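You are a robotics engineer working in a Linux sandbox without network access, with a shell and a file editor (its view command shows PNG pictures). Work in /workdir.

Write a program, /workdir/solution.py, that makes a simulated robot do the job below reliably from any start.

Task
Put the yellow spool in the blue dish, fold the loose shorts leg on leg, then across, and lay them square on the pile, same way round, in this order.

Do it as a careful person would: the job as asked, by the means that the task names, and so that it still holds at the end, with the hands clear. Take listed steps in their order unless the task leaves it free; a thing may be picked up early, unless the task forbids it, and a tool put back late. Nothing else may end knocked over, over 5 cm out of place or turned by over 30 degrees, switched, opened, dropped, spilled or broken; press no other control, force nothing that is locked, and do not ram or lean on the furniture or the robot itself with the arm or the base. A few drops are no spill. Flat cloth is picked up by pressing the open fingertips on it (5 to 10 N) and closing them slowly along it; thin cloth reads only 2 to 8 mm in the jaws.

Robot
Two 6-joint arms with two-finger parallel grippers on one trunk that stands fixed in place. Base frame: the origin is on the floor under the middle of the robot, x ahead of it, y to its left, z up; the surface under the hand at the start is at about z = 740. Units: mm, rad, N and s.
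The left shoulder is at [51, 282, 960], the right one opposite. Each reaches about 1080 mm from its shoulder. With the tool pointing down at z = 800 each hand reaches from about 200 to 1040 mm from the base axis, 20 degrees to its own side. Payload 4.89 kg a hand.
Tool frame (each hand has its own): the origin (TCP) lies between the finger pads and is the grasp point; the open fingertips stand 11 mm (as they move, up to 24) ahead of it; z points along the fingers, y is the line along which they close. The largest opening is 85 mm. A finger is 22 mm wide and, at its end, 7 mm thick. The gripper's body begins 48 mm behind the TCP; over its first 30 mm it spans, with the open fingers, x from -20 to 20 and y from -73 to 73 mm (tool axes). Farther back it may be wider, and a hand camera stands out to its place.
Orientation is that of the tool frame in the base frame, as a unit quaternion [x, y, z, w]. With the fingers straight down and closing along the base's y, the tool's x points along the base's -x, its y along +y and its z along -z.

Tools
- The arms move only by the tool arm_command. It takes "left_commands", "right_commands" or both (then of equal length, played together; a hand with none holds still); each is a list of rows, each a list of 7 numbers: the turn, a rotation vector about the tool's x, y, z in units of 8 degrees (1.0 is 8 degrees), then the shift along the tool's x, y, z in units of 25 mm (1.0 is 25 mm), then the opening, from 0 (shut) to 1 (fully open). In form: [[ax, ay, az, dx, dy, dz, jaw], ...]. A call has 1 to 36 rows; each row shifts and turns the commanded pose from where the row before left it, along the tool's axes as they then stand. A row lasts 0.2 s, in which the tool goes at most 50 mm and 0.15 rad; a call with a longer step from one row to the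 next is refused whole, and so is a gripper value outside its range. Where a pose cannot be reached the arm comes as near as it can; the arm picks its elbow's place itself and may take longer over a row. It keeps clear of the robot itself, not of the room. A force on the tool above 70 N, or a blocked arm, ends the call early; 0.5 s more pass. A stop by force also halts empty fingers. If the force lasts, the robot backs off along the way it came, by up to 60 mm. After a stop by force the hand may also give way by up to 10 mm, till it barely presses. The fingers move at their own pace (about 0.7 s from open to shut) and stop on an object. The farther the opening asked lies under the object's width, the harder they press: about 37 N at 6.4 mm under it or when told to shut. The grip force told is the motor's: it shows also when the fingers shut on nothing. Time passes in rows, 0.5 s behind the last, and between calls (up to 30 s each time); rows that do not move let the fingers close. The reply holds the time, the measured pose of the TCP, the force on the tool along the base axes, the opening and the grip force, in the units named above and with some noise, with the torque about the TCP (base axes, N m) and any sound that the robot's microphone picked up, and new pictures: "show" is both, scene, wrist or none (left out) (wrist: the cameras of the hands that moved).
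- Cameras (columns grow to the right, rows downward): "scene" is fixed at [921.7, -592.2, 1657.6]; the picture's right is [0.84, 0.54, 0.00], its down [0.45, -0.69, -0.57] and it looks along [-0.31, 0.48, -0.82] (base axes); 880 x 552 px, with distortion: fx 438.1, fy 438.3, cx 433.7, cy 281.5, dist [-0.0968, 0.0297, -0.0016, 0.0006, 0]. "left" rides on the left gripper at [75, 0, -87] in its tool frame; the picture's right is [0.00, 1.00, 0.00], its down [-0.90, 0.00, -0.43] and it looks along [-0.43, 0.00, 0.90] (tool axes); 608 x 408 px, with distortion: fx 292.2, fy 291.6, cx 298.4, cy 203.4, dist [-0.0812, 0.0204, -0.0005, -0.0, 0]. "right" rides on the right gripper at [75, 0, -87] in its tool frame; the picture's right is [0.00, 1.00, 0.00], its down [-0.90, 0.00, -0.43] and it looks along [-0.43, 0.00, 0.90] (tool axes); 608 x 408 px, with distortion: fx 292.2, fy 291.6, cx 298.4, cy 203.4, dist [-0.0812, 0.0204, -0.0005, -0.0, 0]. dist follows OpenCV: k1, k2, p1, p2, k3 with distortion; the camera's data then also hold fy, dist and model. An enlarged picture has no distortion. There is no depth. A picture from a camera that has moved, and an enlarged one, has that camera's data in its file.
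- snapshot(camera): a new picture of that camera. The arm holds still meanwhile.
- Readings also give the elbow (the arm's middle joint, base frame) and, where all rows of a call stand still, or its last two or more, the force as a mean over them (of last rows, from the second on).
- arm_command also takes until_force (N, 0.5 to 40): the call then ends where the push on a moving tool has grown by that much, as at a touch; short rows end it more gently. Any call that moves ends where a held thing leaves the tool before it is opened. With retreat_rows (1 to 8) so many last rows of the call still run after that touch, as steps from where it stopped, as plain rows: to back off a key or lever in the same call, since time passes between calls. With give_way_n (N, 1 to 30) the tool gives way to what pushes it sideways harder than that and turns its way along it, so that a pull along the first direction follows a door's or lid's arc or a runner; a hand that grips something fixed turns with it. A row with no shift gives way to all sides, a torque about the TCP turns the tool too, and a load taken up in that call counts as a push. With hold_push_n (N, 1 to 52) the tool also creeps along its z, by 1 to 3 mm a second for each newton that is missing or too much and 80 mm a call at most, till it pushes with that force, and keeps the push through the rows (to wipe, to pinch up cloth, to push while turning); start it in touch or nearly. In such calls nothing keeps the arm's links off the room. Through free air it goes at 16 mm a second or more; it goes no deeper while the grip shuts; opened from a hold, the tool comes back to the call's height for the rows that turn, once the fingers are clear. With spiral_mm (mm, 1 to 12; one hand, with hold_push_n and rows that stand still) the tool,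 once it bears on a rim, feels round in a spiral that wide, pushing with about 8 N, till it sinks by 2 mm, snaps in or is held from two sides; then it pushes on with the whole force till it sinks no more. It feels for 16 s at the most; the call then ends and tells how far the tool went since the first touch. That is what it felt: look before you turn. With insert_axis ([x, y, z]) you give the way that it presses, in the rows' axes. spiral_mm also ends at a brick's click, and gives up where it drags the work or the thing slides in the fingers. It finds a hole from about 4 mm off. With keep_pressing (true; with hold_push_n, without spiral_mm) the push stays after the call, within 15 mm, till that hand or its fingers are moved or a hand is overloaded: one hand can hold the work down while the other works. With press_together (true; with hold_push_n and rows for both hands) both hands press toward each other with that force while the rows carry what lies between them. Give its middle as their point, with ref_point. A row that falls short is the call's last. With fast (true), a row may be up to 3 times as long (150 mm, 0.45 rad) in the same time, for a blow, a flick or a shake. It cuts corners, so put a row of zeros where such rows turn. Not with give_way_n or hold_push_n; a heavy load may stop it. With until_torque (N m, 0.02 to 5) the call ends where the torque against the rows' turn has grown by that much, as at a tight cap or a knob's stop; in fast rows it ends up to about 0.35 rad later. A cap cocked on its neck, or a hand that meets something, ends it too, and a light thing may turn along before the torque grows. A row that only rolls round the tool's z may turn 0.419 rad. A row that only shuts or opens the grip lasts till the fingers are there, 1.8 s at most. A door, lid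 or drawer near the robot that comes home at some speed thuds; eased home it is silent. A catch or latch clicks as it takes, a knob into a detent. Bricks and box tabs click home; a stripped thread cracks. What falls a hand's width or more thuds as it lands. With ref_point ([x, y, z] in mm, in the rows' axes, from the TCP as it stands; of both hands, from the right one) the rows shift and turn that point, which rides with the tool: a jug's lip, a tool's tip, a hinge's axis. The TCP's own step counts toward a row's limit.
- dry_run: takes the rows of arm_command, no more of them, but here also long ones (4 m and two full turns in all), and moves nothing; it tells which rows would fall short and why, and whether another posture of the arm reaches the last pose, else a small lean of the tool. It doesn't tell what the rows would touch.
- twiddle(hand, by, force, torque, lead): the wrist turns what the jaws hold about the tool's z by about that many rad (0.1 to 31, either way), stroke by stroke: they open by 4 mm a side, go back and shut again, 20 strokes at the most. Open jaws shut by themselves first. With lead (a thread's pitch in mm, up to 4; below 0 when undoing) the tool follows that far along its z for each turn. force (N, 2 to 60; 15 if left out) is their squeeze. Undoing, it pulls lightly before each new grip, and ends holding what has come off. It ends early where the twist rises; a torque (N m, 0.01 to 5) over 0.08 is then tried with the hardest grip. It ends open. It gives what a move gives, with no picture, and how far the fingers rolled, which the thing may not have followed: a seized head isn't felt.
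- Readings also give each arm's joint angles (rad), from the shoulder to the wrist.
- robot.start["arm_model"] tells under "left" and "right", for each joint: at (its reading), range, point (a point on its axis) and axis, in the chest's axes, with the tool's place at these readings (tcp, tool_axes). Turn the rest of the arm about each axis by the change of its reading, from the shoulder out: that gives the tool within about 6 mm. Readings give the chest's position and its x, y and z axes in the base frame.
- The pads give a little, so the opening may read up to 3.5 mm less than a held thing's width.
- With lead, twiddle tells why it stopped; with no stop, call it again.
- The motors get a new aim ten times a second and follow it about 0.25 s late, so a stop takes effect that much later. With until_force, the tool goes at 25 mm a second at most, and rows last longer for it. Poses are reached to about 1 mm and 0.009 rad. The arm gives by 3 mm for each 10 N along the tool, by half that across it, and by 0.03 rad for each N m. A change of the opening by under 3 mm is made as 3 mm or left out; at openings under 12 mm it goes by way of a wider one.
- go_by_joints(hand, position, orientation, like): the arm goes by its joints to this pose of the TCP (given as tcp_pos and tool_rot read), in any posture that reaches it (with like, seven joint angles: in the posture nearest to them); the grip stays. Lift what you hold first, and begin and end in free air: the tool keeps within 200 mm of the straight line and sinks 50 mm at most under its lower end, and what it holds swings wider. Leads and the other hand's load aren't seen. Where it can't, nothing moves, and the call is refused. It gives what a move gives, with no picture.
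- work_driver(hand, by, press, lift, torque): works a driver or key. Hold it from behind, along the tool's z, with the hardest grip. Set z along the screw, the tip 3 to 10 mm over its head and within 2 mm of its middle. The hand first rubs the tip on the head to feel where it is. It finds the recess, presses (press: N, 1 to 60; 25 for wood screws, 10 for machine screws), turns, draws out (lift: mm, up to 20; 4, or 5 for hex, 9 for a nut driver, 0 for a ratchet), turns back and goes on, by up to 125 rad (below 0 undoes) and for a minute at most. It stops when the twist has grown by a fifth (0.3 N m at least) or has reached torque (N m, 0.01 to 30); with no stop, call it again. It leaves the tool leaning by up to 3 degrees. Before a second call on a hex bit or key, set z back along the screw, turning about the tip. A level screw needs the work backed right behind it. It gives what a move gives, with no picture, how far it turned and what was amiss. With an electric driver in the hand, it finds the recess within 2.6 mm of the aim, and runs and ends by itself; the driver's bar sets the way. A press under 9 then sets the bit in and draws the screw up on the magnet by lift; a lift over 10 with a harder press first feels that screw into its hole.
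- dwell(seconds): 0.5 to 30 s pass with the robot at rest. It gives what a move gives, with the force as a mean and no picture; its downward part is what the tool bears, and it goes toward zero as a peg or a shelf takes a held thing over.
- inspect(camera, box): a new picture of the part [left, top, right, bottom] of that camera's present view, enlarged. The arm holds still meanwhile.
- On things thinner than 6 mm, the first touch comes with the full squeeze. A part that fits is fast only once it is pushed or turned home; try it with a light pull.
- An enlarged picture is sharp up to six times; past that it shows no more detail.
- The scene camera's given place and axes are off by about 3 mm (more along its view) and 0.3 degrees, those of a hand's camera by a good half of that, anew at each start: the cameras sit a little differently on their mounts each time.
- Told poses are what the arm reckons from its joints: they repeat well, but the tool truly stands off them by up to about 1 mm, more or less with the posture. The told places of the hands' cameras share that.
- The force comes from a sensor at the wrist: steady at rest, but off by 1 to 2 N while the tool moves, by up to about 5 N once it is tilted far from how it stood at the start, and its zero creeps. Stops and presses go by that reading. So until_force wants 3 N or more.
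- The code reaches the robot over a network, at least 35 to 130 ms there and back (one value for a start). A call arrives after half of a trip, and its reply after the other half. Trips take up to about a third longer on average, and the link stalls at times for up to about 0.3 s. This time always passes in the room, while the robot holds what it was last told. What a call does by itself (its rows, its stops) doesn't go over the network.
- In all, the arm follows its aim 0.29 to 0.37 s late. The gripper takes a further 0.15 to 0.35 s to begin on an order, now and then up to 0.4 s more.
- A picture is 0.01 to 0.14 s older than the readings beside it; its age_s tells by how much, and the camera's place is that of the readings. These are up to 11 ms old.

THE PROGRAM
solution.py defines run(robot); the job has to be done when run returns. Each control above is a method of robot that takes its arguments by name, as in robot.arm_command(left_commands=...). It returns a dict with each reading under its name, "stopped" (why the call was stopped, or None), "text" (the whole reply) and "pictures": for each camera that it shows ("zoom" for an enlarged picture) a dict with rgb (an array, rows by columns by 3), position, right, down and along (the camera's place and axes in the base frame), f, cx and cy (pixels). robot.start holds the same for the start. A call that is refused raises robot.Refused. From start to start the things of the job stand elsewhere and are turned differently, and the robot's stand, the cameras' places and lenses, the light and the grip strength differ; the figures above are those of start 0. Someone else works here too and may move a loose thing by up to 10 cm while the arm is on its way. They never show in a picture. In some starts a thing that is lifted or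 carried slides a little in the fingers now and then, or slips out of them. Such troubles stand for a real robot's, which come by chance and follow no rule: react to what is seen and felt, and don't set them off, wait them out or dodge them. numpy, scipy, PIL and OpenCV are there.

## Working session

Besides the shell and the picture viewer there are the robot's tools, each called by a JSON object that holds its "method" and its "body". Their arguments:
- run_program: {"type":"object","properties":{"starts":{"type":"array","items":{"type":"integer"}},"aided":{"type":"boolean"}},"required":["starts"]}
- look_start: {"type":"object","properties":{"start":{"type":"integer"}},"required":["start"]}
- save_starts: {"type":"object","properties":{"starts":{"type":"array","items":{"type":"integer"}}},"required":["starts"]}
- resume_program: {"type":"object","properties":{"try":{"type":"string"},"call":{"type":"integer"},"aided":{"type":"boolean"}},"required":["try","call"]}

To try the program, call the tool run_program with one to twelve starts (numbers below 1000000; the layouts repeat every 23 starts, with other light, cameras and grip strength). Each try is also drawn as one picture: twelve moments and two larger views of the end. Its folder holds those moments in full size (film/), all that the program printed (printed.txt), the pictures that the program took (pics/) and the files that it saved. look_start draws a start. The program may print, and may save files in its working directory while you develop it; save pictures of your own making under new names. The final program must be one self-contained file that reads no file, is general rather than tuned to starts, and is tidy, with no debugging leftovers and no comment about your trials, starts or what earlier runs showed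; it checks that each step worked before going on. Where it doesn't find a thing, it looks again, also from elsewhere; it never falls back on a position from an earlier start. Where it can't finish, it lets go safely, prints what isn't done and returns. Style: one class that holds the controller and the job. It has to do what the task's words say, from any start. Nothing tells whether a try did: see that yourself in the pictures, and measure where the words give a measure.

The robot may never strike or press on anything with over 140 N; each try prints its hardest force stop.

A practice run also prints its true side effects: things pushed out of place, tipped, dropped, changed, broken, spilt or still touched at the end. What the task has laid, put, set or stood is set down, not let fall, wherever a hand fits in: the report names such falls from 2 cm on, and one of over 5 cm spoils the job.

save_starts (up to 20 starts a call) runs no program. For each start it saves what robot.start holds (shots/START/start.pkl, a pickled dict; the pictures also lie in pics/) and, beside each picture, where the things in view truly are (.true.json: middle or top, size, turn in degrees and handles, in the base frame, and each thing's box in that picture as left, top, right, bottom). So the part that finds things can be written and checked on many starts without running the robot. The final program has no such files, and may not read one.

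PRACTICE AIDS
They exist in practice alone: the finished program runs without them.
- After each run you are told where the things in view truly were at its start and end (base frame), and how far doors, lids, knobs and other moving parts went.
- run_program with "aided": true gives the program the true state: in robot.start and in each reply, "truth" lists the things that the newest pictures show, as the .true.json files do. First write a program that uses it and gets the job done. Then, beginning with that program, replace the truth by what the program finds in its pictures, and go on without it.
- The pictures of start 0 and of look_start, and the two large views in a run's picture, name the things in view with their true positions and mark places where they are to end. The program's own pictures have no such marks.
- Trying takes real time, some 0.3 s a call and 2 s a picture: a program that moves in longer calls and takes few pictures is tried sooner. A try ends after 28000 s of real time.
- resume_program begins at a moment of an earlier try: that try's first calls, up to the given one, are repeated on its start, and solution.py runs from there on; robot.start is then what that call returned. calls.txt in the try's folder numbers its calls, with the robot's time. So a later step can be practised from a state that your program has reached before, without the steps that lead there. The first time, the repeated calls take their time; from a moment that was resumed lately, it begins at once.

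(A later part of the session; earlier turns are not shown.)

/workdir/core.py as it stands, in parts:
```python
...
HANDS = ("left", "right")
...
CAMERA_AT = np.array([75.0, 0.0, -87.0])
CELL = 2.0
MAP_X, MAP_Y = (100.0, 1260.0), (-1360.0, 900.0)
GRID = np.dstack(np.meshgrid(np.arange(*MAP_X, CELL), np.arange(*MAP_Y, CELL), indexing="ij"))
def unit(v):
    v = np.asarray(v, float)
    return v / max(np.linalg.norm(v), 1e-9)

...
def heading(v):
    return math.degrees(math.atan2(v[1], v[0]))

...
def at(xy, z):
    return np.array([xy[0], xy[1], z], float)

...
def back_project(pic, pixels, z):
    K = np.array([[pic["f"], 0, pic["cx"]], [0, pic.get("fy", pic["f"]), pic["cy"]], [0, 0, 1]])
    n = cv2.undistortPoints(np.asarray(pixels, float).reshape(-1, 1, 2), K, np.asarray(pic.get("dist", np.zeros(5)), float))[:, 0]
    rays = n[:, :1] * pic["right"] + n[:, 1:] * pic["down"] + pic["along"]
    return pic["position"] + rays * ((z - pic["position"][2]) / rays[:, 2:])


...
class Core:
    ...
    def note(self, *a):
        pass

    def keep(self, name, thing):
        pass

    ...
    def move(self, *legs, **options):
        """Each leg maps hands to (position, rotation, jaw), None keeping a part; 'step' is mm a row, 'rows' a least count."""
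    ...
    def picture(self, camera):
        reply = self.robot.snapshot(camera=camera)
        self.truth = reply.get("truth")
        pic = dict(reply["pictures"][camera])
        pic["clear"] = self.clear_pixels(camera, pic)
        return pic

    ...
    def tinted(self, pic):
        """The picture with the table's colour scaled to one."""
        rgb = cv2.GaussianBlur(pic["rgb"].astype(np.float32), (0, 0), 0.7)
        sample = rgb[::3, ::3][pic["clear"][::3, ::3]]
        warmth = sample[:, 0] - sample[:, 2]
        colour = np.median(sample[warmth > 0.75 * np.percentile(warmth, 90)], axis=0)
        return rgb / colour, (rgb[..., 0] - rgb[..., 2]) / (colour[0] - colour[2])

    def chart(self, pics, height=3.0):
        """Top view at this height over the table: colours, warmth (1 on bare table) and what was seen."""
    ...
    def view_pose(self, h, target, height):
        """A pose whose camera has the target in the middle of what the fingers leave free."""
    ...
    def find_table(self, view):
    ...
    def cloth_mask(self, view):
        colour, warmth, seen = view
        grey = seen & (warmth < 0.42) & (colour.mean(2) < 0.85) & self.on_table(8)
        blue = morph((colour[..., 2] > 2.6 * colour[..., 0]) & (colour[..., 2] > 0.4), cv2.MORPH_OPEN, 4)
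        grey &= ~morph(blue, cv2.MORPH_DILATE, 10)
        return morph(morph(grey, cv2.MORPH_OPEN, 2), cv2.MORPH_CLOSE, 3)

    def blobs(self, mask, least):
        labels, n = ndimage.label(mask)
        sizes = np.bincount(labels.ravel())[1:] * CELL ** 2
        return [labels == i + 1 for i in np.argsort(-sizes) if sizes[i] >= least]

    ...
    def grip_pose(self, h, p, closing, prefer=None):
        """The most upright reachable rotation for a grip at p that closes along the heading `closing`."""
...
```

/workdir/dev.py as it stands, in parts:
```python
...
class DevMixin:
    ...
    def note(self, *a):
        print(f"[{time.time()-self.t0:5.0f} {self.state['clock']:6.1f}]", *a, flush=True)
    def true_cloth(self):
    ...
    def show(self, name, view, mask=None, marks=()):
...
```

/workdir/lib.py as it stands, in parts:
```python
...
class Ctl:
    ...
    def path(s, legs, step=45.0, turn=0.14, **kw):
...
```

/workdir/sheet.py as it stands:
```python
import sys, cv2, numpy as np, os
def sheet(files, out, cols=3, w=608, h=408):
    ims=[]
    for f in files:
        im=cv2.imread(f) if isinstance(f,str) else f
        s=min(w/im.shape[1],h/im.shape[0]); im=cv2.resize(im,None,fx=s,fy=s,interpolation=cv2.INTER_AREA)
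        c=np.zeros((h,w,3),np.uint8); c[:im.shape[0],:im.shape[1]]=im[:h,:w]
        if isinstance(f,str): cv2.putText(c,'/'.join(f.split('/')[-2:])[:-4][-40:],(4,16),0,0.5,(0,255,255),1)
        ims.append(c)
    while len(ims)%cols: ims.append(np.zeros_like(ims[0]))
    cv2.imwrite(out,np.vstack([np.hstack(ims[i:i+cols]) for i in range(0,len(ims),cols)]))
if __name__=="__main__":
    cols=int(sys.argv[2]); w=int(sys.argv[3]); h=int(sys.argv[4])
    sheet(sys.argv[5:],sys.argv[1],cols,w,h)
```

{"method": "run_program", "body": {"starts": [0,1,4,6], "aided": true}}

```text
start 0: the program ran to its end; ended at 50 s after 24 calls; force stops 0; side effects: fold spool on the floor; picture: runs/005_start0/film.png
truly, at the start (base frame, mm): yellow spool middle [540.0, -40.0, 758.0], turned -140.0 degrees; fold dish top [848.0, -370.0, 744.0], turned -90.0 degrees; loose pinstripe shorts middle [645.0, 306.0, 776.0], its own corners (two of the hem, then the upper outer ends) [[594.0, 303.0, 741.0], [634.0, 191.0, 741.0], [743.0, 212.0, 744.0], [721.0, 361.0, 742.0]], the middle of its top edge [686.0, 239.0, 741.0], 17% lying open
truly, at the end (base frame, mm): yellow spool middle [156.0, -219.0, 26.0], turned -11.0 degrees; fold dish top [848.0, -370.0, 744.0], turned -90.0 degrees; loose pinstripe shorts middle [761.0, 108.0, 752.0], its own corners (two of the hem, then the upper outer ends) [[471.0, 287.0, 754.0], [844.0, -134.0, 741.0], [825.0, 92.0, 741.0], [942.0, 291.0, 743.0]], the middle of its top edge [789.0, 188.0, 742.0], 58% lying open
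94.0, 303.0, 741.0], [634.0, 191.0, 741.0], [743.0, 212.0, 744.0], [721.0, 361.0, 742.0]] [686.0, 239.0, 741.0] 0.17 866.0
[    9    7.8] cmd 17 {} {'left': ([500, 550, 1150], 0.4, 'gap', 85.3, 'F', [-0.5, 0.0, -0.3]), 'right': ([729, 201, 961], 24.0, 'gap', 85.3, 'F', [-0.6, 0.0, -0.1])}  ['right hand out of reach, approached as far as the arm can: row 17 (row 17: joint 3 at its end (1 is at the shoulder); short by 23.0 mm and 0.017 rad)']
[   23   10.7] cmd 6 {} {'right': ([733, 223, 769], 1.4, 'gap', 50.4, 'F', [-0.4, -0.1, 2.2])}  
[   58   15.8] cmd 12 {'hold_push_n': 7.0} {'right': ([733, 224, 769], 1.7, 'gap', 8.1, 'F', [-1.5, -1.1, 7.8])}  
[   95   19.3] cmd 9 {} {'left': ([709, 302, 1141], 1.7, 'gap', 85.3, 'F', [-0.5, -1.1, -1.0]), 'right': ([620, -60, 847], 3.4, 'gap', 6.5, 'F', [-0.4, 1.0, -0.1])}  
[   96   19.3] truth dragged [[593.0, 297.0, 741.0], [588.0, -84.0, 742.0], [634.0, -60.0, 817.0], [751.0, 217.0, 742.0]] [611.0, 96.0, 742.0] 0.3 846.0
[  115   22.3] cmd 5 {} {'left': ([738, 211, 949], 1.6, 'gap', 85.3, 'F', [-1.0, 0.1, -0.9])}  
[  128   24.0] cmd 5 {} {'left': ([739, 211, 768], 1.5, 'gap', 50.4, 'F', [-0.1, -0.5, 0.8])}  
[  195   33.3] cmd 12 {'hold_push_n': 7.0} {'left': ([739, 211, 767], 2.2, 'gap', 7.3, 'F', [-0.4, 0.8, 7.6])}  
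[  229   37.3] cmd 16 {} {'left': ([431, 293, 1346], 5.2, 'gap', 2.3, 'F', [-0.9, -1.0, -1.4]), 'right': ([429, -89, 1347], 3.4, 'gap', 5.2, 'F', [0.3, 0.3, -1.5])}  
[  241   38.8] cmd 3 {} {'left': ([431, 307, 1346], 4.4, 'gap', 2.3, 'F', [-0.7, -0.7, -1.0]), 'right': ([430, -104, 1347], 3.2, 'gap', 5.2, 'F', [0.5, 0.8, -1.9])}  
[  242   38.8] {'name': 'loose pinstripe shorts', 'centre': [414.0, 101.0, 1169.0], 'corners': [[460.0, 312.0, 1158.0], [410.0, 303.0, 1327.0], [359.0, -159.0, 1234.0], [439.0, -134.0, 1233.0]], 'top_z': 1346.0, 'own_corners': [[408.0, 229.0, 869.0], [441.0, -120.0, 1228.0], [503.0, 78.0, 1127.0], [463.0, 288.0, 1317.0]], 'lies_open': 0.2, 'neck': [474.0, 179.0, 1151.0]}
[  282   44.6] cmd 25 {} {'left': ([900, 305, 773], 2.4, 'gap', 2.3, 'F', [-1.1, 0.9, 3.5]), 'right': ([899, -104, 773], 2.0, 'gap', 5.2, 'F', [-0.8, 0.6, 2.9])}  
[  305   50.0] cmd 17 {} {'left': ([692, 315, 1294], 5.5, 'gap', 85.3, 'F', [0.1, -0.4, -0.2]), 'right': ([599, -134, 1324], 3.9, 'gap', 84.8, 'F', [-0.2, 0.1, 0.0])}  
[  307   50.0] truth laid [[471.0, 287.0, 754.0], [844.0, -134.0, 741.0], [825.0, 92.0, 741.0], [942.0, 291.0, 743.0]] [789.0, 188.0, 742.0] 0.58 788.0
Thu Dec 24 12:57:12 2026

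start 1: the program ran to its end; ended at 73 s after 24 calls; force stops 0; side effects: none; picture: runs/005_start1/film.png
truly, at the start (base frame, mm): yellow spool middle [432.0, -47.0, 758.0], turned 99.0 degrees; fold dish top [698.0, -320.0, 744.0], turned -90.0 degrees; loose pinstripe shorts middle [459.0, 385.0, 776.0], its own corners (two of the hem, then the upper outer ends) [[408.0, 389.0, 741.0], [432.0, 273.0, 741.0], [543.0, 279.0, 744.0], [541.0, 429.0, 742.0]], the middle of its top edge [491.0, 313.0, 741.0], 17% lying open; blue dish middle [698.0, -320.0, 751.0], turned -90.0 degrees
truly, at the end (base frame, mm): yellow spool middle [432.0, -47.0, 758.0], turned 99.0 degrees; fold dish top [698.0, -320.0, 744.0], turned -90.0 degrees; loose pinstripe shorts middle [759.0, 270.0, 753.0], its own corners (two of the hem, then the upper outer ends) [[881.0, -81.0, 756.0], [573.0, 359.0, 742.0], [751.0, 488.0, 742.0], [666.0, 327.0, 780.0]], the middle of its top edge [602.0, 368.0, 759.0], 50% lying open
 cmd 3 {} {'right': ([590, 243, 768], 0.8, 'gap', 50.3, 'F', [-0.1, 0.2, 1.0])}  
[  240   32.0] cmd 12 {'hold_push_n': 7.0} {'right': ([591, 244, 767], 1.5, 'gap', 3.0, 'F', [-0.3, 0.1, 6.6])}  
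[  288   38.0] cmd 25 {} {'left': ([451, 719, 1101], 1.7, 'gap', 85.1, 'F', [0.4, -0.4, -0.5]), 'right': ([551, 390, 1494], 6.0, 'gap', 3.0, 'F', [-1.3, 2.7, -2.9])}  
[  291   38.0] {'name': 'loose pinstripe shorts', 'centre': [575.0, 420.0, 1145.0], 'corners': [[686.0, 348.0, 923.0], [603.0, 527.0, 934.0], [502.0, 470.0, 1008.0], [554.0, 294.0, 1365.0]], 'top_z': 1516.0, 'own_corners': [[555.0, 397.0, 1463.0], [564.0, 359.0, 864.0], [619.0, 499.0, 886.0], [551.0, 334.0, 1088.0]], 'lies_open': 0.11, 'neck': [502.0, 470.0, 1008.0]}
[  340   46.1] cmd 32 {} {'left': ([659, 369, 1242], 1.7, 'gap', 85.1, 'F', [0.3, -0.4, -0.5]), 'right': ([600, -152, 788], 2.3, 'gap', 3.0, 'F', [0.1, 0.4, 0.6])}  
[  343   46.1] truth second [[567.0, -147.0, 778.0], [613.0, 234.0, 741.0], [602.0, 363.0, 742.0], [572.0, 123.0, 743.0]] [494.0, 272.0, 741.0] 0.33 816.0
[  343   46.1] tail [557.06849315 360.30136986] 516.8287917676414 [ 0.00559475 -0.99998435]
[  362   50.1] cmd 11 {} {'left': ([558, 340, 851], 1.1, 'gap', 85.1, 'F', [0.5, -0.5, -1.2])}  
[  369   51.4] cmd 3 {} {'left': ([559, 341, 770], 2.5, 'gap', 50.3, 'F', [1.1, 0.4, 3.9])}  
[  427   59.7] cmd 12 {'hold_push_n': 7.0} {'left': ([558, 340, 771], 2.9, 'gap', 4.8, 'F', [-1.6, -0.2, 7.5])}  
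[  455   63.4] cmd 14 {} {'left': ([465, 453, 1247], 4.1, 'gap', 2.2, 'F', [-0.3, -1.3, -2.9]), 'right': ([466, -37, 1247], 4.1, 'gap', 3.0, 'F', [-0.1, 0.1, -1.2])}  
[  457   63.4] {'name': 'loose pinstripe shorts', 'centre': [486.0, 276.0, 1059.0], 'corners': [[533.0, 450.0, 917.0], [426.0, 442.0, 1159.0], [440.0, -58.0, 1236.0], [487.0, -30.0, 1221.0]], 'top_z': 1241.0, 'own_corners': [[440.0, -58.0, 1236.0], [537.0, 370.0, 791.0], [427.0, 439.0, 1106.0], [439.0, 338.0, 1002.0]], 'lies_open': 0.21, 'neck': [447.0, 369.0, 924.0]}
[  482   67.8] cmd 18 {} {'left': ([866, 455, 784], 0.7, 'gap', 2.2, 'F', [-0.4, -0.3, -0.2]), 'right': ([866, -39, 783], 2.2, 'gap', 3.0, 'F', [-1.0, 0.7, 0.3])}  
[  499   72.7] cmd 17 {} {'left': ([701, 408, 1302], 2.7, 'gap', 85.1, 'F', [0.7, -0.5, -0.5]), 'right': ([593, -70, 1332], 4.1, 'gap', 85.1, 'F', [-0.8, 0.2, 0.1])}  
[  502   72.7] truth laid [[881.0, -81.0, 756.0], [573.0, 359.0, 742.0], [751.0, 488.0, 742.0], [666.0, 327.0, 780.0]] [602.0, 368.0, 759.0] 0.5 783.0
Thu Dec 24 13:00:25 2026

start 4: the program ran to its end; ended at 72 s after 24 calls; force stops 0; side effects: none; picture: runs/005_start4/film.png
truly, at the start (base frame, mm): yellow spool middle [692.0, 98.0, 758.0], turned 2.0 degrees; fold dish top [848.0, -270.0, 744.0], turned -90.0 degrees; loose pinstripe shorts middle [643.0, 362.0, 776.0], its own corners (two of the hem, then the upper outer ends) [[592.0, 358.0, 741.0], [632.0, 248.0, 741.0], [741.0, 269.0, 744.0], [718.0, 417.0, 742.0]], the middle of its top edge [685.0, 296.0, 741.0], 17% lying open; blue dish middle [848.0, -270.0, 751.0], turned -90.0 degrees
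truly, at the end (base frame, mm): yellow spool middle [630.0, -19.0, 758.0], turned 18.0 degrees; fold dish top [848.0, -270.0, 744.0], turned -90.0 degrees; loose pinstripe shorts middle [787.0, 262.0, 755.0], its own corners (two of the hem, then the upper outer ends) [[546.0, 196.0, 741.0], [767.0, 307.0, 779.0], [845.0, 202.0, 758.0], [901.0, 92.0, 799.0]], the middle of its top edge [870.0, 168.0, 744.0], 48% lying open
': ([642, 294, 769], 1.3, 'gap', 7.2, 'F', [-0.5, 0.8, 7.2])}  
[  285   35.9] cmd 25 {} {'left': ([471, 740, 1073], 40.5, 'gap', 85.2, 'F', [0.5, 0.2, 0.1]), 'right': ([640, 292, 948], 576.2, 'gap', 2.8, 'F', [0.0, 0.3, -1.2])}  ['right hand out of reach, approached as far as the arm can: row 12 (row 12: joint 3 at its end (1 is at the shoulder); short by 19.0 mm and 0.0 rad)']
[  289   35.9] {'name': 'loose pinstripe shorts', 'centre': [605.0, 416.0, 786.0], 'corners': [[744.0, 447.0, 751.0], [565.0, 545.0, 761.0], [447.0, 330.0, 749.0], [650.0, 261.0, 922.0]], 'top_z': 956.0, 'own_corners': [[526.0, 324.0, 741.0], [648.0, 386.0, 815.0], [647.0, 381.0, 809.0], [650.0, 261.0, 922.0]], 'lies_open': 0.24, 'neck': [675.0, 337.0, 852.0]}
[  327   42.3] cmd 22 {} {'left': ([658, 412, 1240], 1.7, 'gap', 85.2, 'F', [0.9, 0.0, -0.1]), 'right': ([600, -107, 790], 1.1, 'gap', 2.8, 'F', [-0.6, 1.3, -0.3])}  
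[  330   42.3] truth second [[526.0, 87.0, 741.0], [693.0, 63.0, 785.0], [682.0, 52.0, 773.0], [566.0, -107.0, 764.0]] [686.0, -14.0, 782.0] 0.28 807.0
[  330   42.3] tail [712.68181818 232.59090909] 361.22569122364484 [-0.39493303 -0.91870991]
[  346   45.4] cmd 10 {} {'left': ([702, 215, 848], 3.4, 'gap', 85.2, 'F', [0.1, 0.3, 0.2])}  
[  355   46.8] cmd 3 {} {'left': ([702, 215, 770], 3.0, 'gap', 50.8, 'F', [-0.9, -0.4, 8.9])}  
[  424   56.2] cmd 12 {'hold_push_n': 7.0} {'left': ([703, 215, 771], 4.1, 'gap', 7.2, 'F', [0.7, -0.5, 7.0])}  
[  463   61.5] cmd 14 {} {'left': ([471, 422, 1248], 2.4, 'gap', 2.8, 'F', [0.4, -0.6, -1.7]), 'right': ([469, 82, 1249], 1.6, 'gap', 2.8, 'F', [-0.3, 0.4, -1.7])}  
[  466   61.5] {'name': 'loose pinstripe shorts', 'centre': [476.0, 263.0, 1094.0], 'corners': [[515.0, 94.0, 920.0], [505.0, 423.0, 1217.0], [377.0, 424.0, 1180.0], [443.0, 61.0, 1223.0]], 'top_z': 1255.0, 'own_corners': [[515.0, 181.0, 793.0], [445.0, 299.0, 1147.0], [499.0, 208.0, 1134.0], [443.0, 61.0, 1223.0]], 'lies_open': 0.16, 'neck': [517.0, 158.0, 1164.0]}
[  493   66.0] cmd 18 {} {'left': ([869, 420, 783], 2.3, 'gap', 2.8, 'F', [-0.5, -0.2, 1.1]), 'right': ([871, 83, 785], 0.7, 'gap', 2.8, 'F', [0.0, 0.6, 0.1])}  
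[  513   71.2] cmd 18 {} {'left': ([706, 448, 1302], 2.1, 'gap', 85.2, 'F', [0.2, 0.0, 0.3]), 'right': ([584, -46, 1335], 3.0, 'gap', 85.2, 'F', [0.0, 0.6, -0.4])}  
[  515   71.2] truth laid [[546.0, 196.0, 741.0], [767.0, 307.0, 779.0], [845.0, 202.0, 758.0], [901.0, 92.0, 799.0]] [870.0, 168.0, 744.0] 0.48 799.0
Thu Dec 24 13:00:40 2026

start 6: the program ran to its end; ended at 69 s after 24 calls; force stops 0; side effects: none; picture: runs/005_start6/film.png
truly, at the start (base frame, mm): yellow spool middle [623.0, -141.0, 758.0], turned -48.0 degrees; fold dish top [798.0, -420.0, 744.0], turned -90.0 degrees; loose pinstripe shorts middle [577.0, 289.0, 776.0], its own corners (two of the hem, then the upper outer ends) [[526.0, 295.0, 741.0], [544.0, 179.0, 741.0], [655.0, 179.0, 744.0], [661.0, 329.0, 742.0]], the middle of its top edge [605.0, 216.0, 741.0], 18% lying open
truly, at the end (base frame, mm): yellow spool middle [770.0, -305.0, 758.0], turned 132.0 degrees; fold dish top [798.0, -420.0, 744.0], turned -90.0 degrees; loose pinstripe shorts middle [752.0, 69.0, 752.0], its own corners (two of the hem, then the upper outer ends) [[482.0, -67.0, 741.0], [807.0, 352.0, 753.0], [713.0, 48.0, 741.0], [874.0, -137.0, 757.0]], the middle of its top edge [831.0, -73.0, 741.0], 56% lying open
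right': ([612, 162, 768], 0.6, 'gap', 50.5, 'F', [-0.7, 0.4, 1.3])}  
[  207   27.3] cmd 12 {'hold_push_n': 7.0} {'right': ([613, 162, 770], 2.1, 'gap', 7.1, 'F', [0.1, -0.9, 8.4])}  
[  253   33.2] cmd 24 {} {'left': ([449, 618, 1100], 0.9, 'gap', 85.2, 'F', [-0.6, -0.6, -0.8]), 'right': ([548, 287, 1495], 5.3, 'gap', 5.9, 'F', [0.2, -1.3, -3.8])}  
[  258   33.2] {'name': 'loose pinstripe shorts', 'centre': [570.0, 330.0, 1250.0], 'corners': [[680.0, 356.0, 1156.0], [538.0, 417.0, 1098.0], [471.0, 343.0, 1096.0], [598.0, 236.0, 1245.0]], 'top_z': 1513.0, 'own_corners': [[530.0, 280.0, 1080.0], [571.0, 309.0, 933.0], [598.0, 236.0, 1245.0], [565.0, 306.0, 1462.0]], 'lies_open': 0.11, 'neck': [590.0, 275.0, 1435.0]}
[  311   40.5] cmd 32 {} {'left': ([658, 267, 1242], 1.2, 'gap', 85.2, 'F', [-1.4, -0.1, 0.4]), 'right': ([602, -252, 787], 3.8, 'gap', 5.6, 'F', [0.4, 0.2, 0.8])}  
[  314   40.5] truth second [[551.0, 62.0, 741.0], [577.0, 142.0, 741.0], [616.0, -110.0, 745.0], [585.0, -262.0, 744.0]] [650.0, -223.0, 741.0] 0.33 818.0
[  314   40.5] tail [656.52380952 182.04761905] 440.20449793249503 [-0.10047099 -0.99493999]
[  337   44.0] cmd 12 {} {'left': ([655, 162, 851], 0.8, 'gap', 85.2, 'F', [-0.4, 0.0, 0.1])}  
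[  346   45.5] cmd 3 {} {'left': ([655, 162, 769], 1.4, 'gap', 49.9, 'F', [0.2, -0.2, 0.1])}  
[  384   50.8] cmd 12 {'hold_push_n': 7.0} {'left': ([655, 162, 768], 0.9, 'gap', 9.3, 'F', [-2.1, -0.4, 6.8])}  
[  409   54.3] cmd 13 {} {'left': ([463, 317, 1246], 4.7, 'gap', 9.3, 'F', [-0.6, -0.3, -1.1]), 'right': ([464, -102, 1245], 5.0, 'gap', 5.6, 'F', [-0.4, 0.8, -1.3])}  
[  412   54.3] {'name': 'loose pinstripe shorts', 'centre': [473.0, 73.0, 1070.0], 'corners': [[516.0, -118.0, 1035.0], [467.0, 338.0, 1144.0], [402.0, 320.0, 1150.0], [445.0, -121.0, 1222.0]], 'top_z': 1238.0, 'own_corners': [[465.0, -71.0, 785.0], [433.0, 336.0, 1152.0], [506.0, 62.0, 990.0], [458.0, -122.0, 1200.0]], 'lies_open': 0.21, 'neck': [494.0, -60.0, 1143.0]}
[  439   58.9] cmd 18 {} {'left': ([864, 318, 784], 1.7, 'gap', 8.7, 'F', [-1.5, 0.6, 0.0]), 'right': ([864, -100, 783], 1.8, 'gap', 5.6, 'F', [-1.5, 0.1, 2.7])}  
[  495   68.5] cmd 17 {} {'left': ([700, 326, 1301], 3.2, 'gap', 85.2, 'F', [-0.6, -0.3, -0.1]), 'right': ([612, -143, 1328], 3.5, 'gap', 85.2, 'F', [-0.3, 0.2, -0.4])}  
[  498   68.5] truth laid [[482.0, -67.0, 741.0], [807.0, 352.0, 753.0], [713.0, 48.0, 741.0], [874.0, -137.0, 757.0]] [831.0, -73.0, 741.0] 0.56 789.0
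Thu Dec 24 13:00:21 2026
```

```bash
cd /workdir; python3 sheet.py v/a.jpg 4 480 260 runs/005_start0/m_*.png runs/005_start0/film/11* runs/005_start[146]/m_*.png; ls runs/005_start0/pics | grep png | tr '\n' ' '
```

```text
000_left.png 000_right.png 000_scene.png 002_left.png 003_right.png 009_right.png 011_left.png 017_left.png 019_scene.png 020_left.png 021_right.png 023_scene.png 026_scene.png 029_left.png 030_right.png 
```

View /workdir/v/a.jpg

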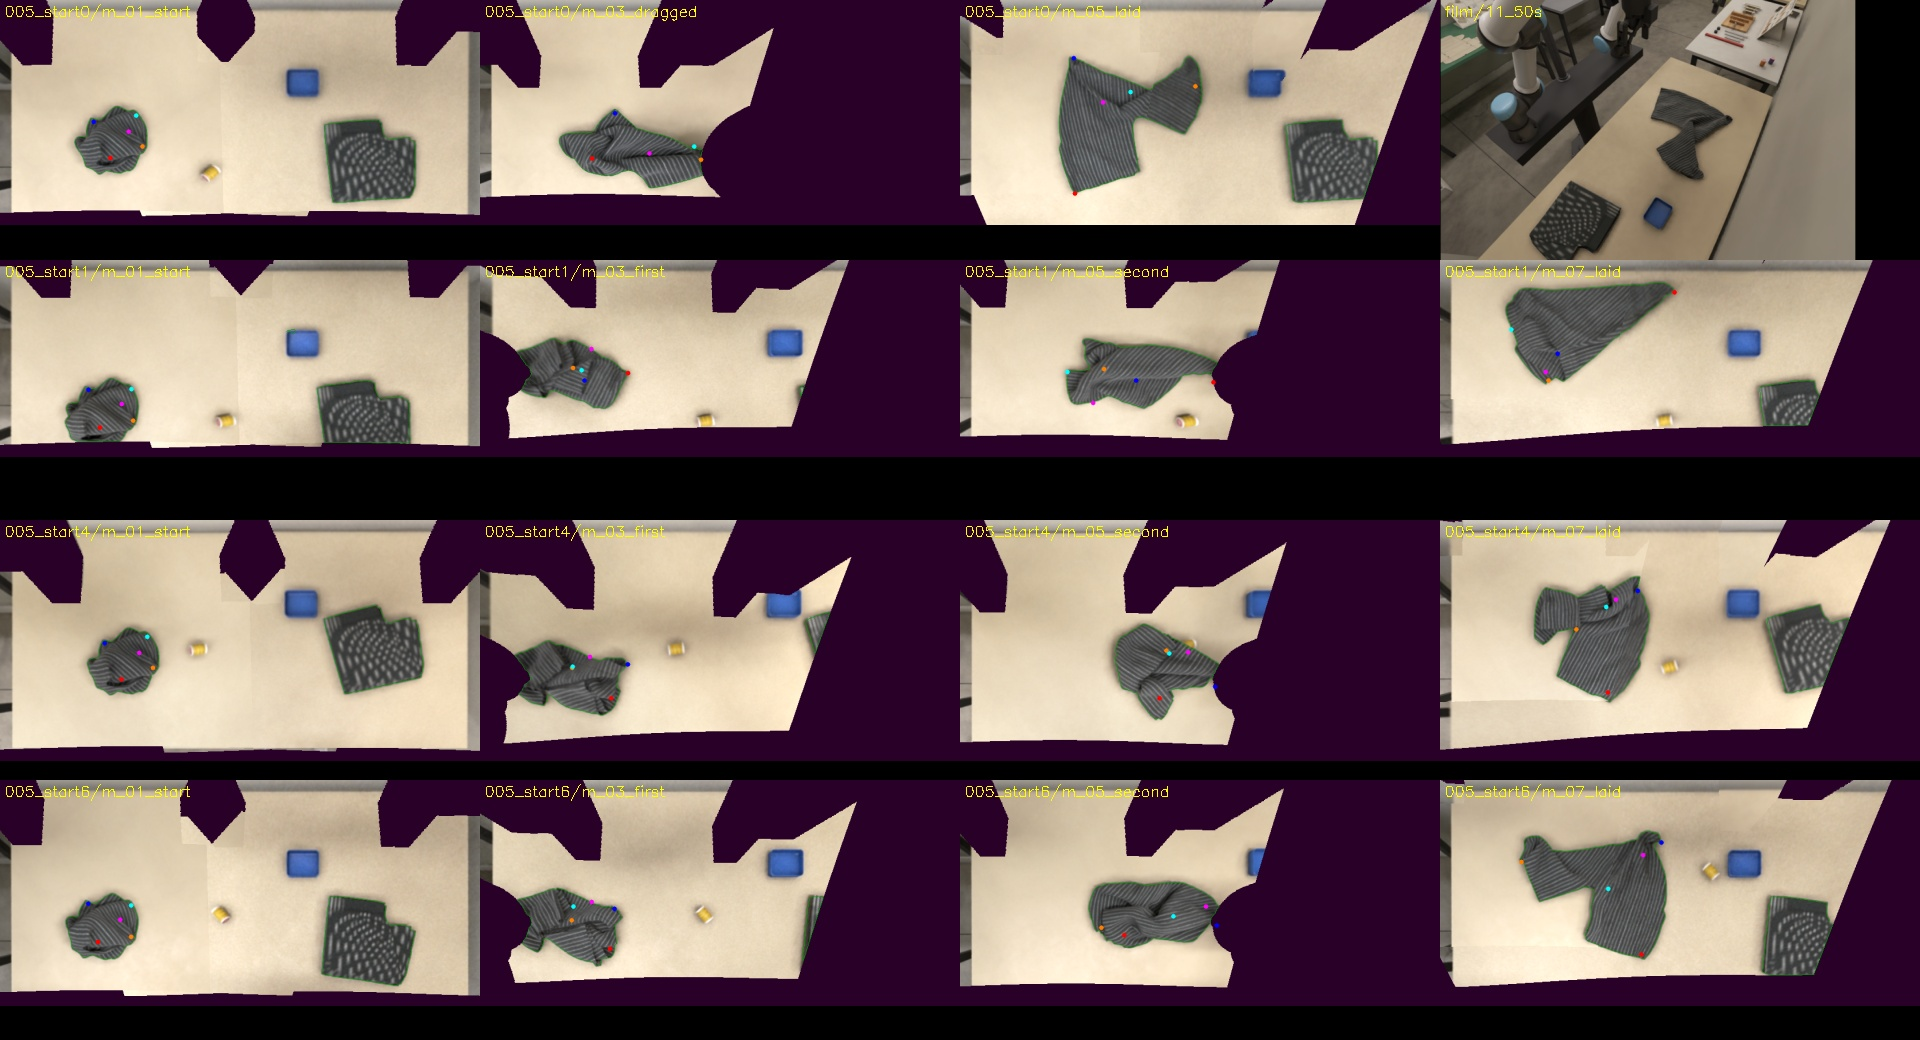

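```bash
cd /workdir; python3 sheet.py v/a.jpg 2 900 604 runs/005_start0/pics/029_left.png runs/005_start0/pics/030_right.png runs/005_start0/pics/023_scene.png runs/005_start0/pics/020_left.png
```

```text
(no output)
```

View /workdir/v/a.jpg

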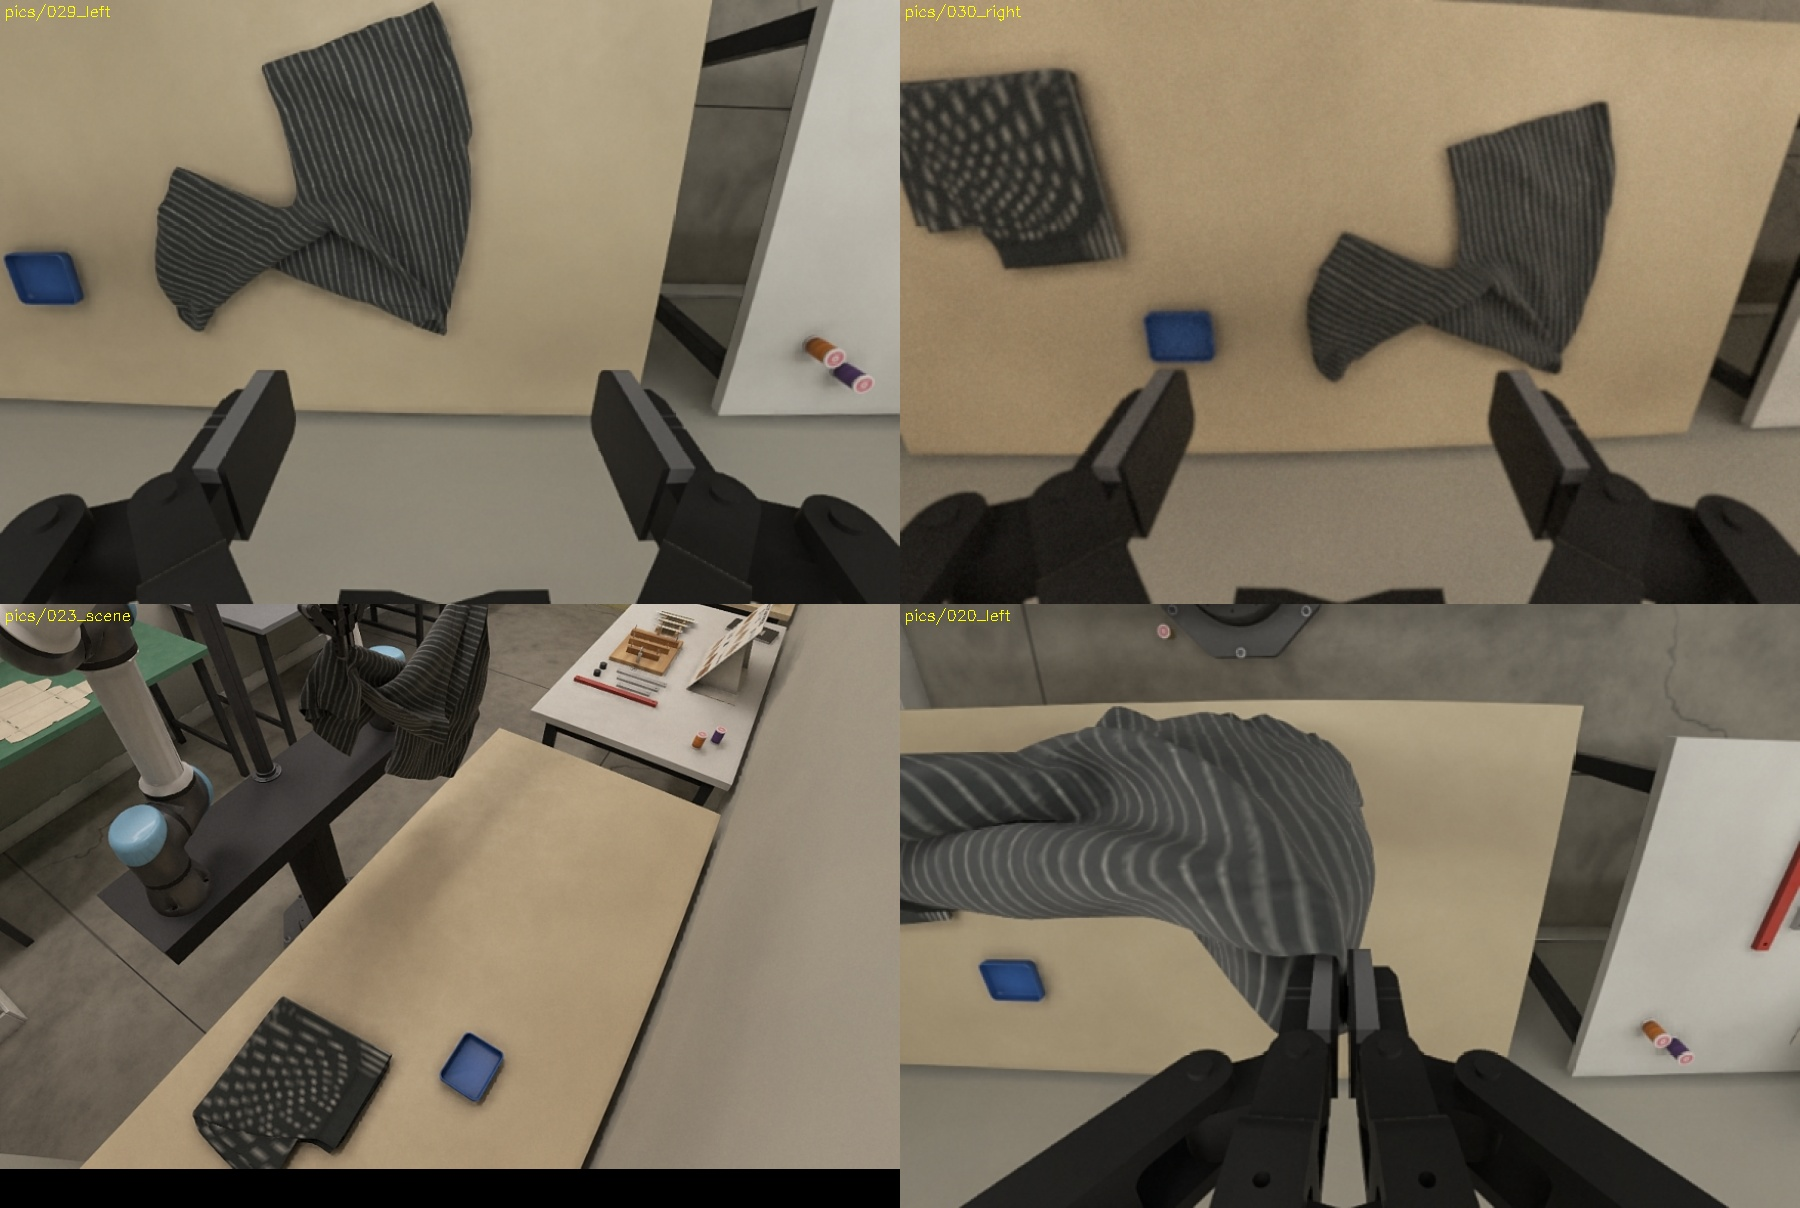

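```bash
cd /workdir; python3 - <<'EOF'
s=open('dev.py').read()
s=s.replace('''        print(f"[{time.time()-self.t0:5.0f} {self.state['clock']:6.1f}]", *a, flush=True)''','''        with open("log.txt", "a") as f: print(f"[{time.time()-self.t0:5.0f} {self.state['clock']:6.1f}]", *a, file=f)''')
open('dev.py','w').write(s)
EOF
cat >> core.py <<'EOF'

    # ---- the spool
    def colour_blob(self, pic, kind, near=None):
        """Pixels of the yellow or blue thing on the table in this picture, or None."""
        tint, _ = self.tinted(pic)
        r, g, b = np.moveaxis(tint, 2, 0)
        hit = (b < 0.55 * r) & (g > 0.7 * r) & (r > 0.35) if kind == "yellow" else (b > 2.6 * r) & (b > 0.35)
        hit = cv2.morphologyEx((hit & pic["clear"]).astype(np.uint8), cv2.MORPH_OPEN, np.ones((3, 3), np.uint8))
        n, labels, stats, middles = cv2.connectedComponentsWithStats(hit)
        best, most = None, 250.0 if kind == "yellow" else 2500.0
        for i in range(1, n):
            p = back_project(pic, middles[i], self.z + 18)[0]
            area = stats[i, cv2.CC_STAT_AREA] * (((p - pic["position"]) @ pic["along"]) / pic["f"]) ** 2
            if area > most and np.all(p[:2] > self.table[0]) and np.all(p[:2] < self.table[1]):
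                best, most = labels == i, area
        return best

    def spot_spool(self, pic):
        """Middle and axis heading of the spool."""
        thread = self.colour_blob(pic, "yellow")
        if thread is None:
            return None
        z = self.z + SPOOL_WIDTH / 2
        body = back_project(pic, np.argwhere(thread)[:, ::-1], z)[:, :2]
        tint, _ = self.tinted(pic)
        ends = back_project(pic, np.argwhere((tint[..., 2] > 1.17 * tint[..., 0]) & (tint[..., 0] > 0.7) & pic["clear"])[:, ::-1], z)[:, :2] if True else None
        ends = ends[np.linalg.norm(ends - body.mean(0), axis=1) < 40]
        spread = (ends if len(ends) > 20 else body) - body.mean(0)
        return body.mean(0), heading(np.linalg.eigh(spread.T @ spread)[1][:, 1])

    def spot_dish(self, pic):
        """Middle and long-side heading of the dish, and whether all of it shows."""
        blue = self.colour_blob(pic, "blue")
        if blue is None:
            return None
        whole = pic["clear"][cv2.dilate(blue.astype(np.uint8), np.ones((5, 5), np.uint8)) > 0].all()
        middle, size, angle = cv2.minAreaRect(back_project(pic, np.argwhere(blue)[:, ::-1], self.z + 16)[:, :2].astype(np.float32))
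        return np.array(middle), angle + (90 if size[1] > size[0] else 0), whole
EOF
sed -i 's/^CELL = 2.0/SPOOL_WIDTH = 35.0\nCELL = 2.0/' core.py
cat > solution.py <<'EOF'
import sys
sys.path.insert(0, "/workdir")
from dev import *
class Exp(Dev):
    def a(self):
        self.move({"left": self.view_pose("left", np.array([520, 330.]), 700), "right": self.view_pose("right", np.array([520, -480.]), 700)})
        pics = [self.picture(h) for h in HANDS]
        v = self.chart(pics); self.note(self.find_table(v)); self.show("start", v, self.cloth_mask(v)); self.keep("start", pics)
        sp = next(s for s in (self.spot_spool(p) for p in pics[::-1]) if s)
        d = next(s for s in (self.spot_dish(p) for p in pics[::-1]) if s)
        self.note("spool", sp, "dish", d)
        b = min(self.blobs(self.cloth_mask(v), 30000), key=lambda b: GRID[b][:, 1].mean()); mid = GRID[b].mean(0)
        self.move({"right": self.view_pose("right", mid, 480)})
        self.keep("pile", [self.picture("right")])
        self.move({"right": self.view_pose("right", sp[0], 280)})
        pic = self.picture("right"); self.keep("spool", [pic]); sp = self.spot_spool(pic); self.note("spool", sp)
        R = self.grip_pose("right", at(sp[0], 765), sp[1] + 90)
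        self.move({"right": (at(sp[0], 840), R, 0.85)}, {"right": (at(sp[0], 766),), "step": 25}, {"rows": 1}, {"right": (None, None, 0.0)})
        self.move({"right": (at(sp[0], 766+42),), "step": 20})
        R = self.grip_pose("right", at(d[0], 770), d[1], prefer=heading(-R[:, 0]))
        self.move({"right": (at(d[0] + 70*unit(R[:2, 0]), 766+42), R), "step": 35})
        pic = self.picture("right"); self.keep("dish", [pic]); d2 = self.spot_dish(pic); self.note("dish", d2)
        self.move({"right": (at(d[0], 766+42),)}, {"right": (at(d[0], 771),), "step": 15}, {"rows": 2})
        self.move({"right": (None, None, 0.58)}, {"right": (at(d[0], 860),), "step": 25}, {"right": (*self.view_pose("right", d[0], 300), 1.0)})
        pic = self.picture("right"); self.keep("placed", [pic]); self.note("dish", self.spot_dish(pic), "spool", self.spot_spool(pic))
def run(robot):
    Exp(robot).a()
EOF
```

```text
(no output)
```

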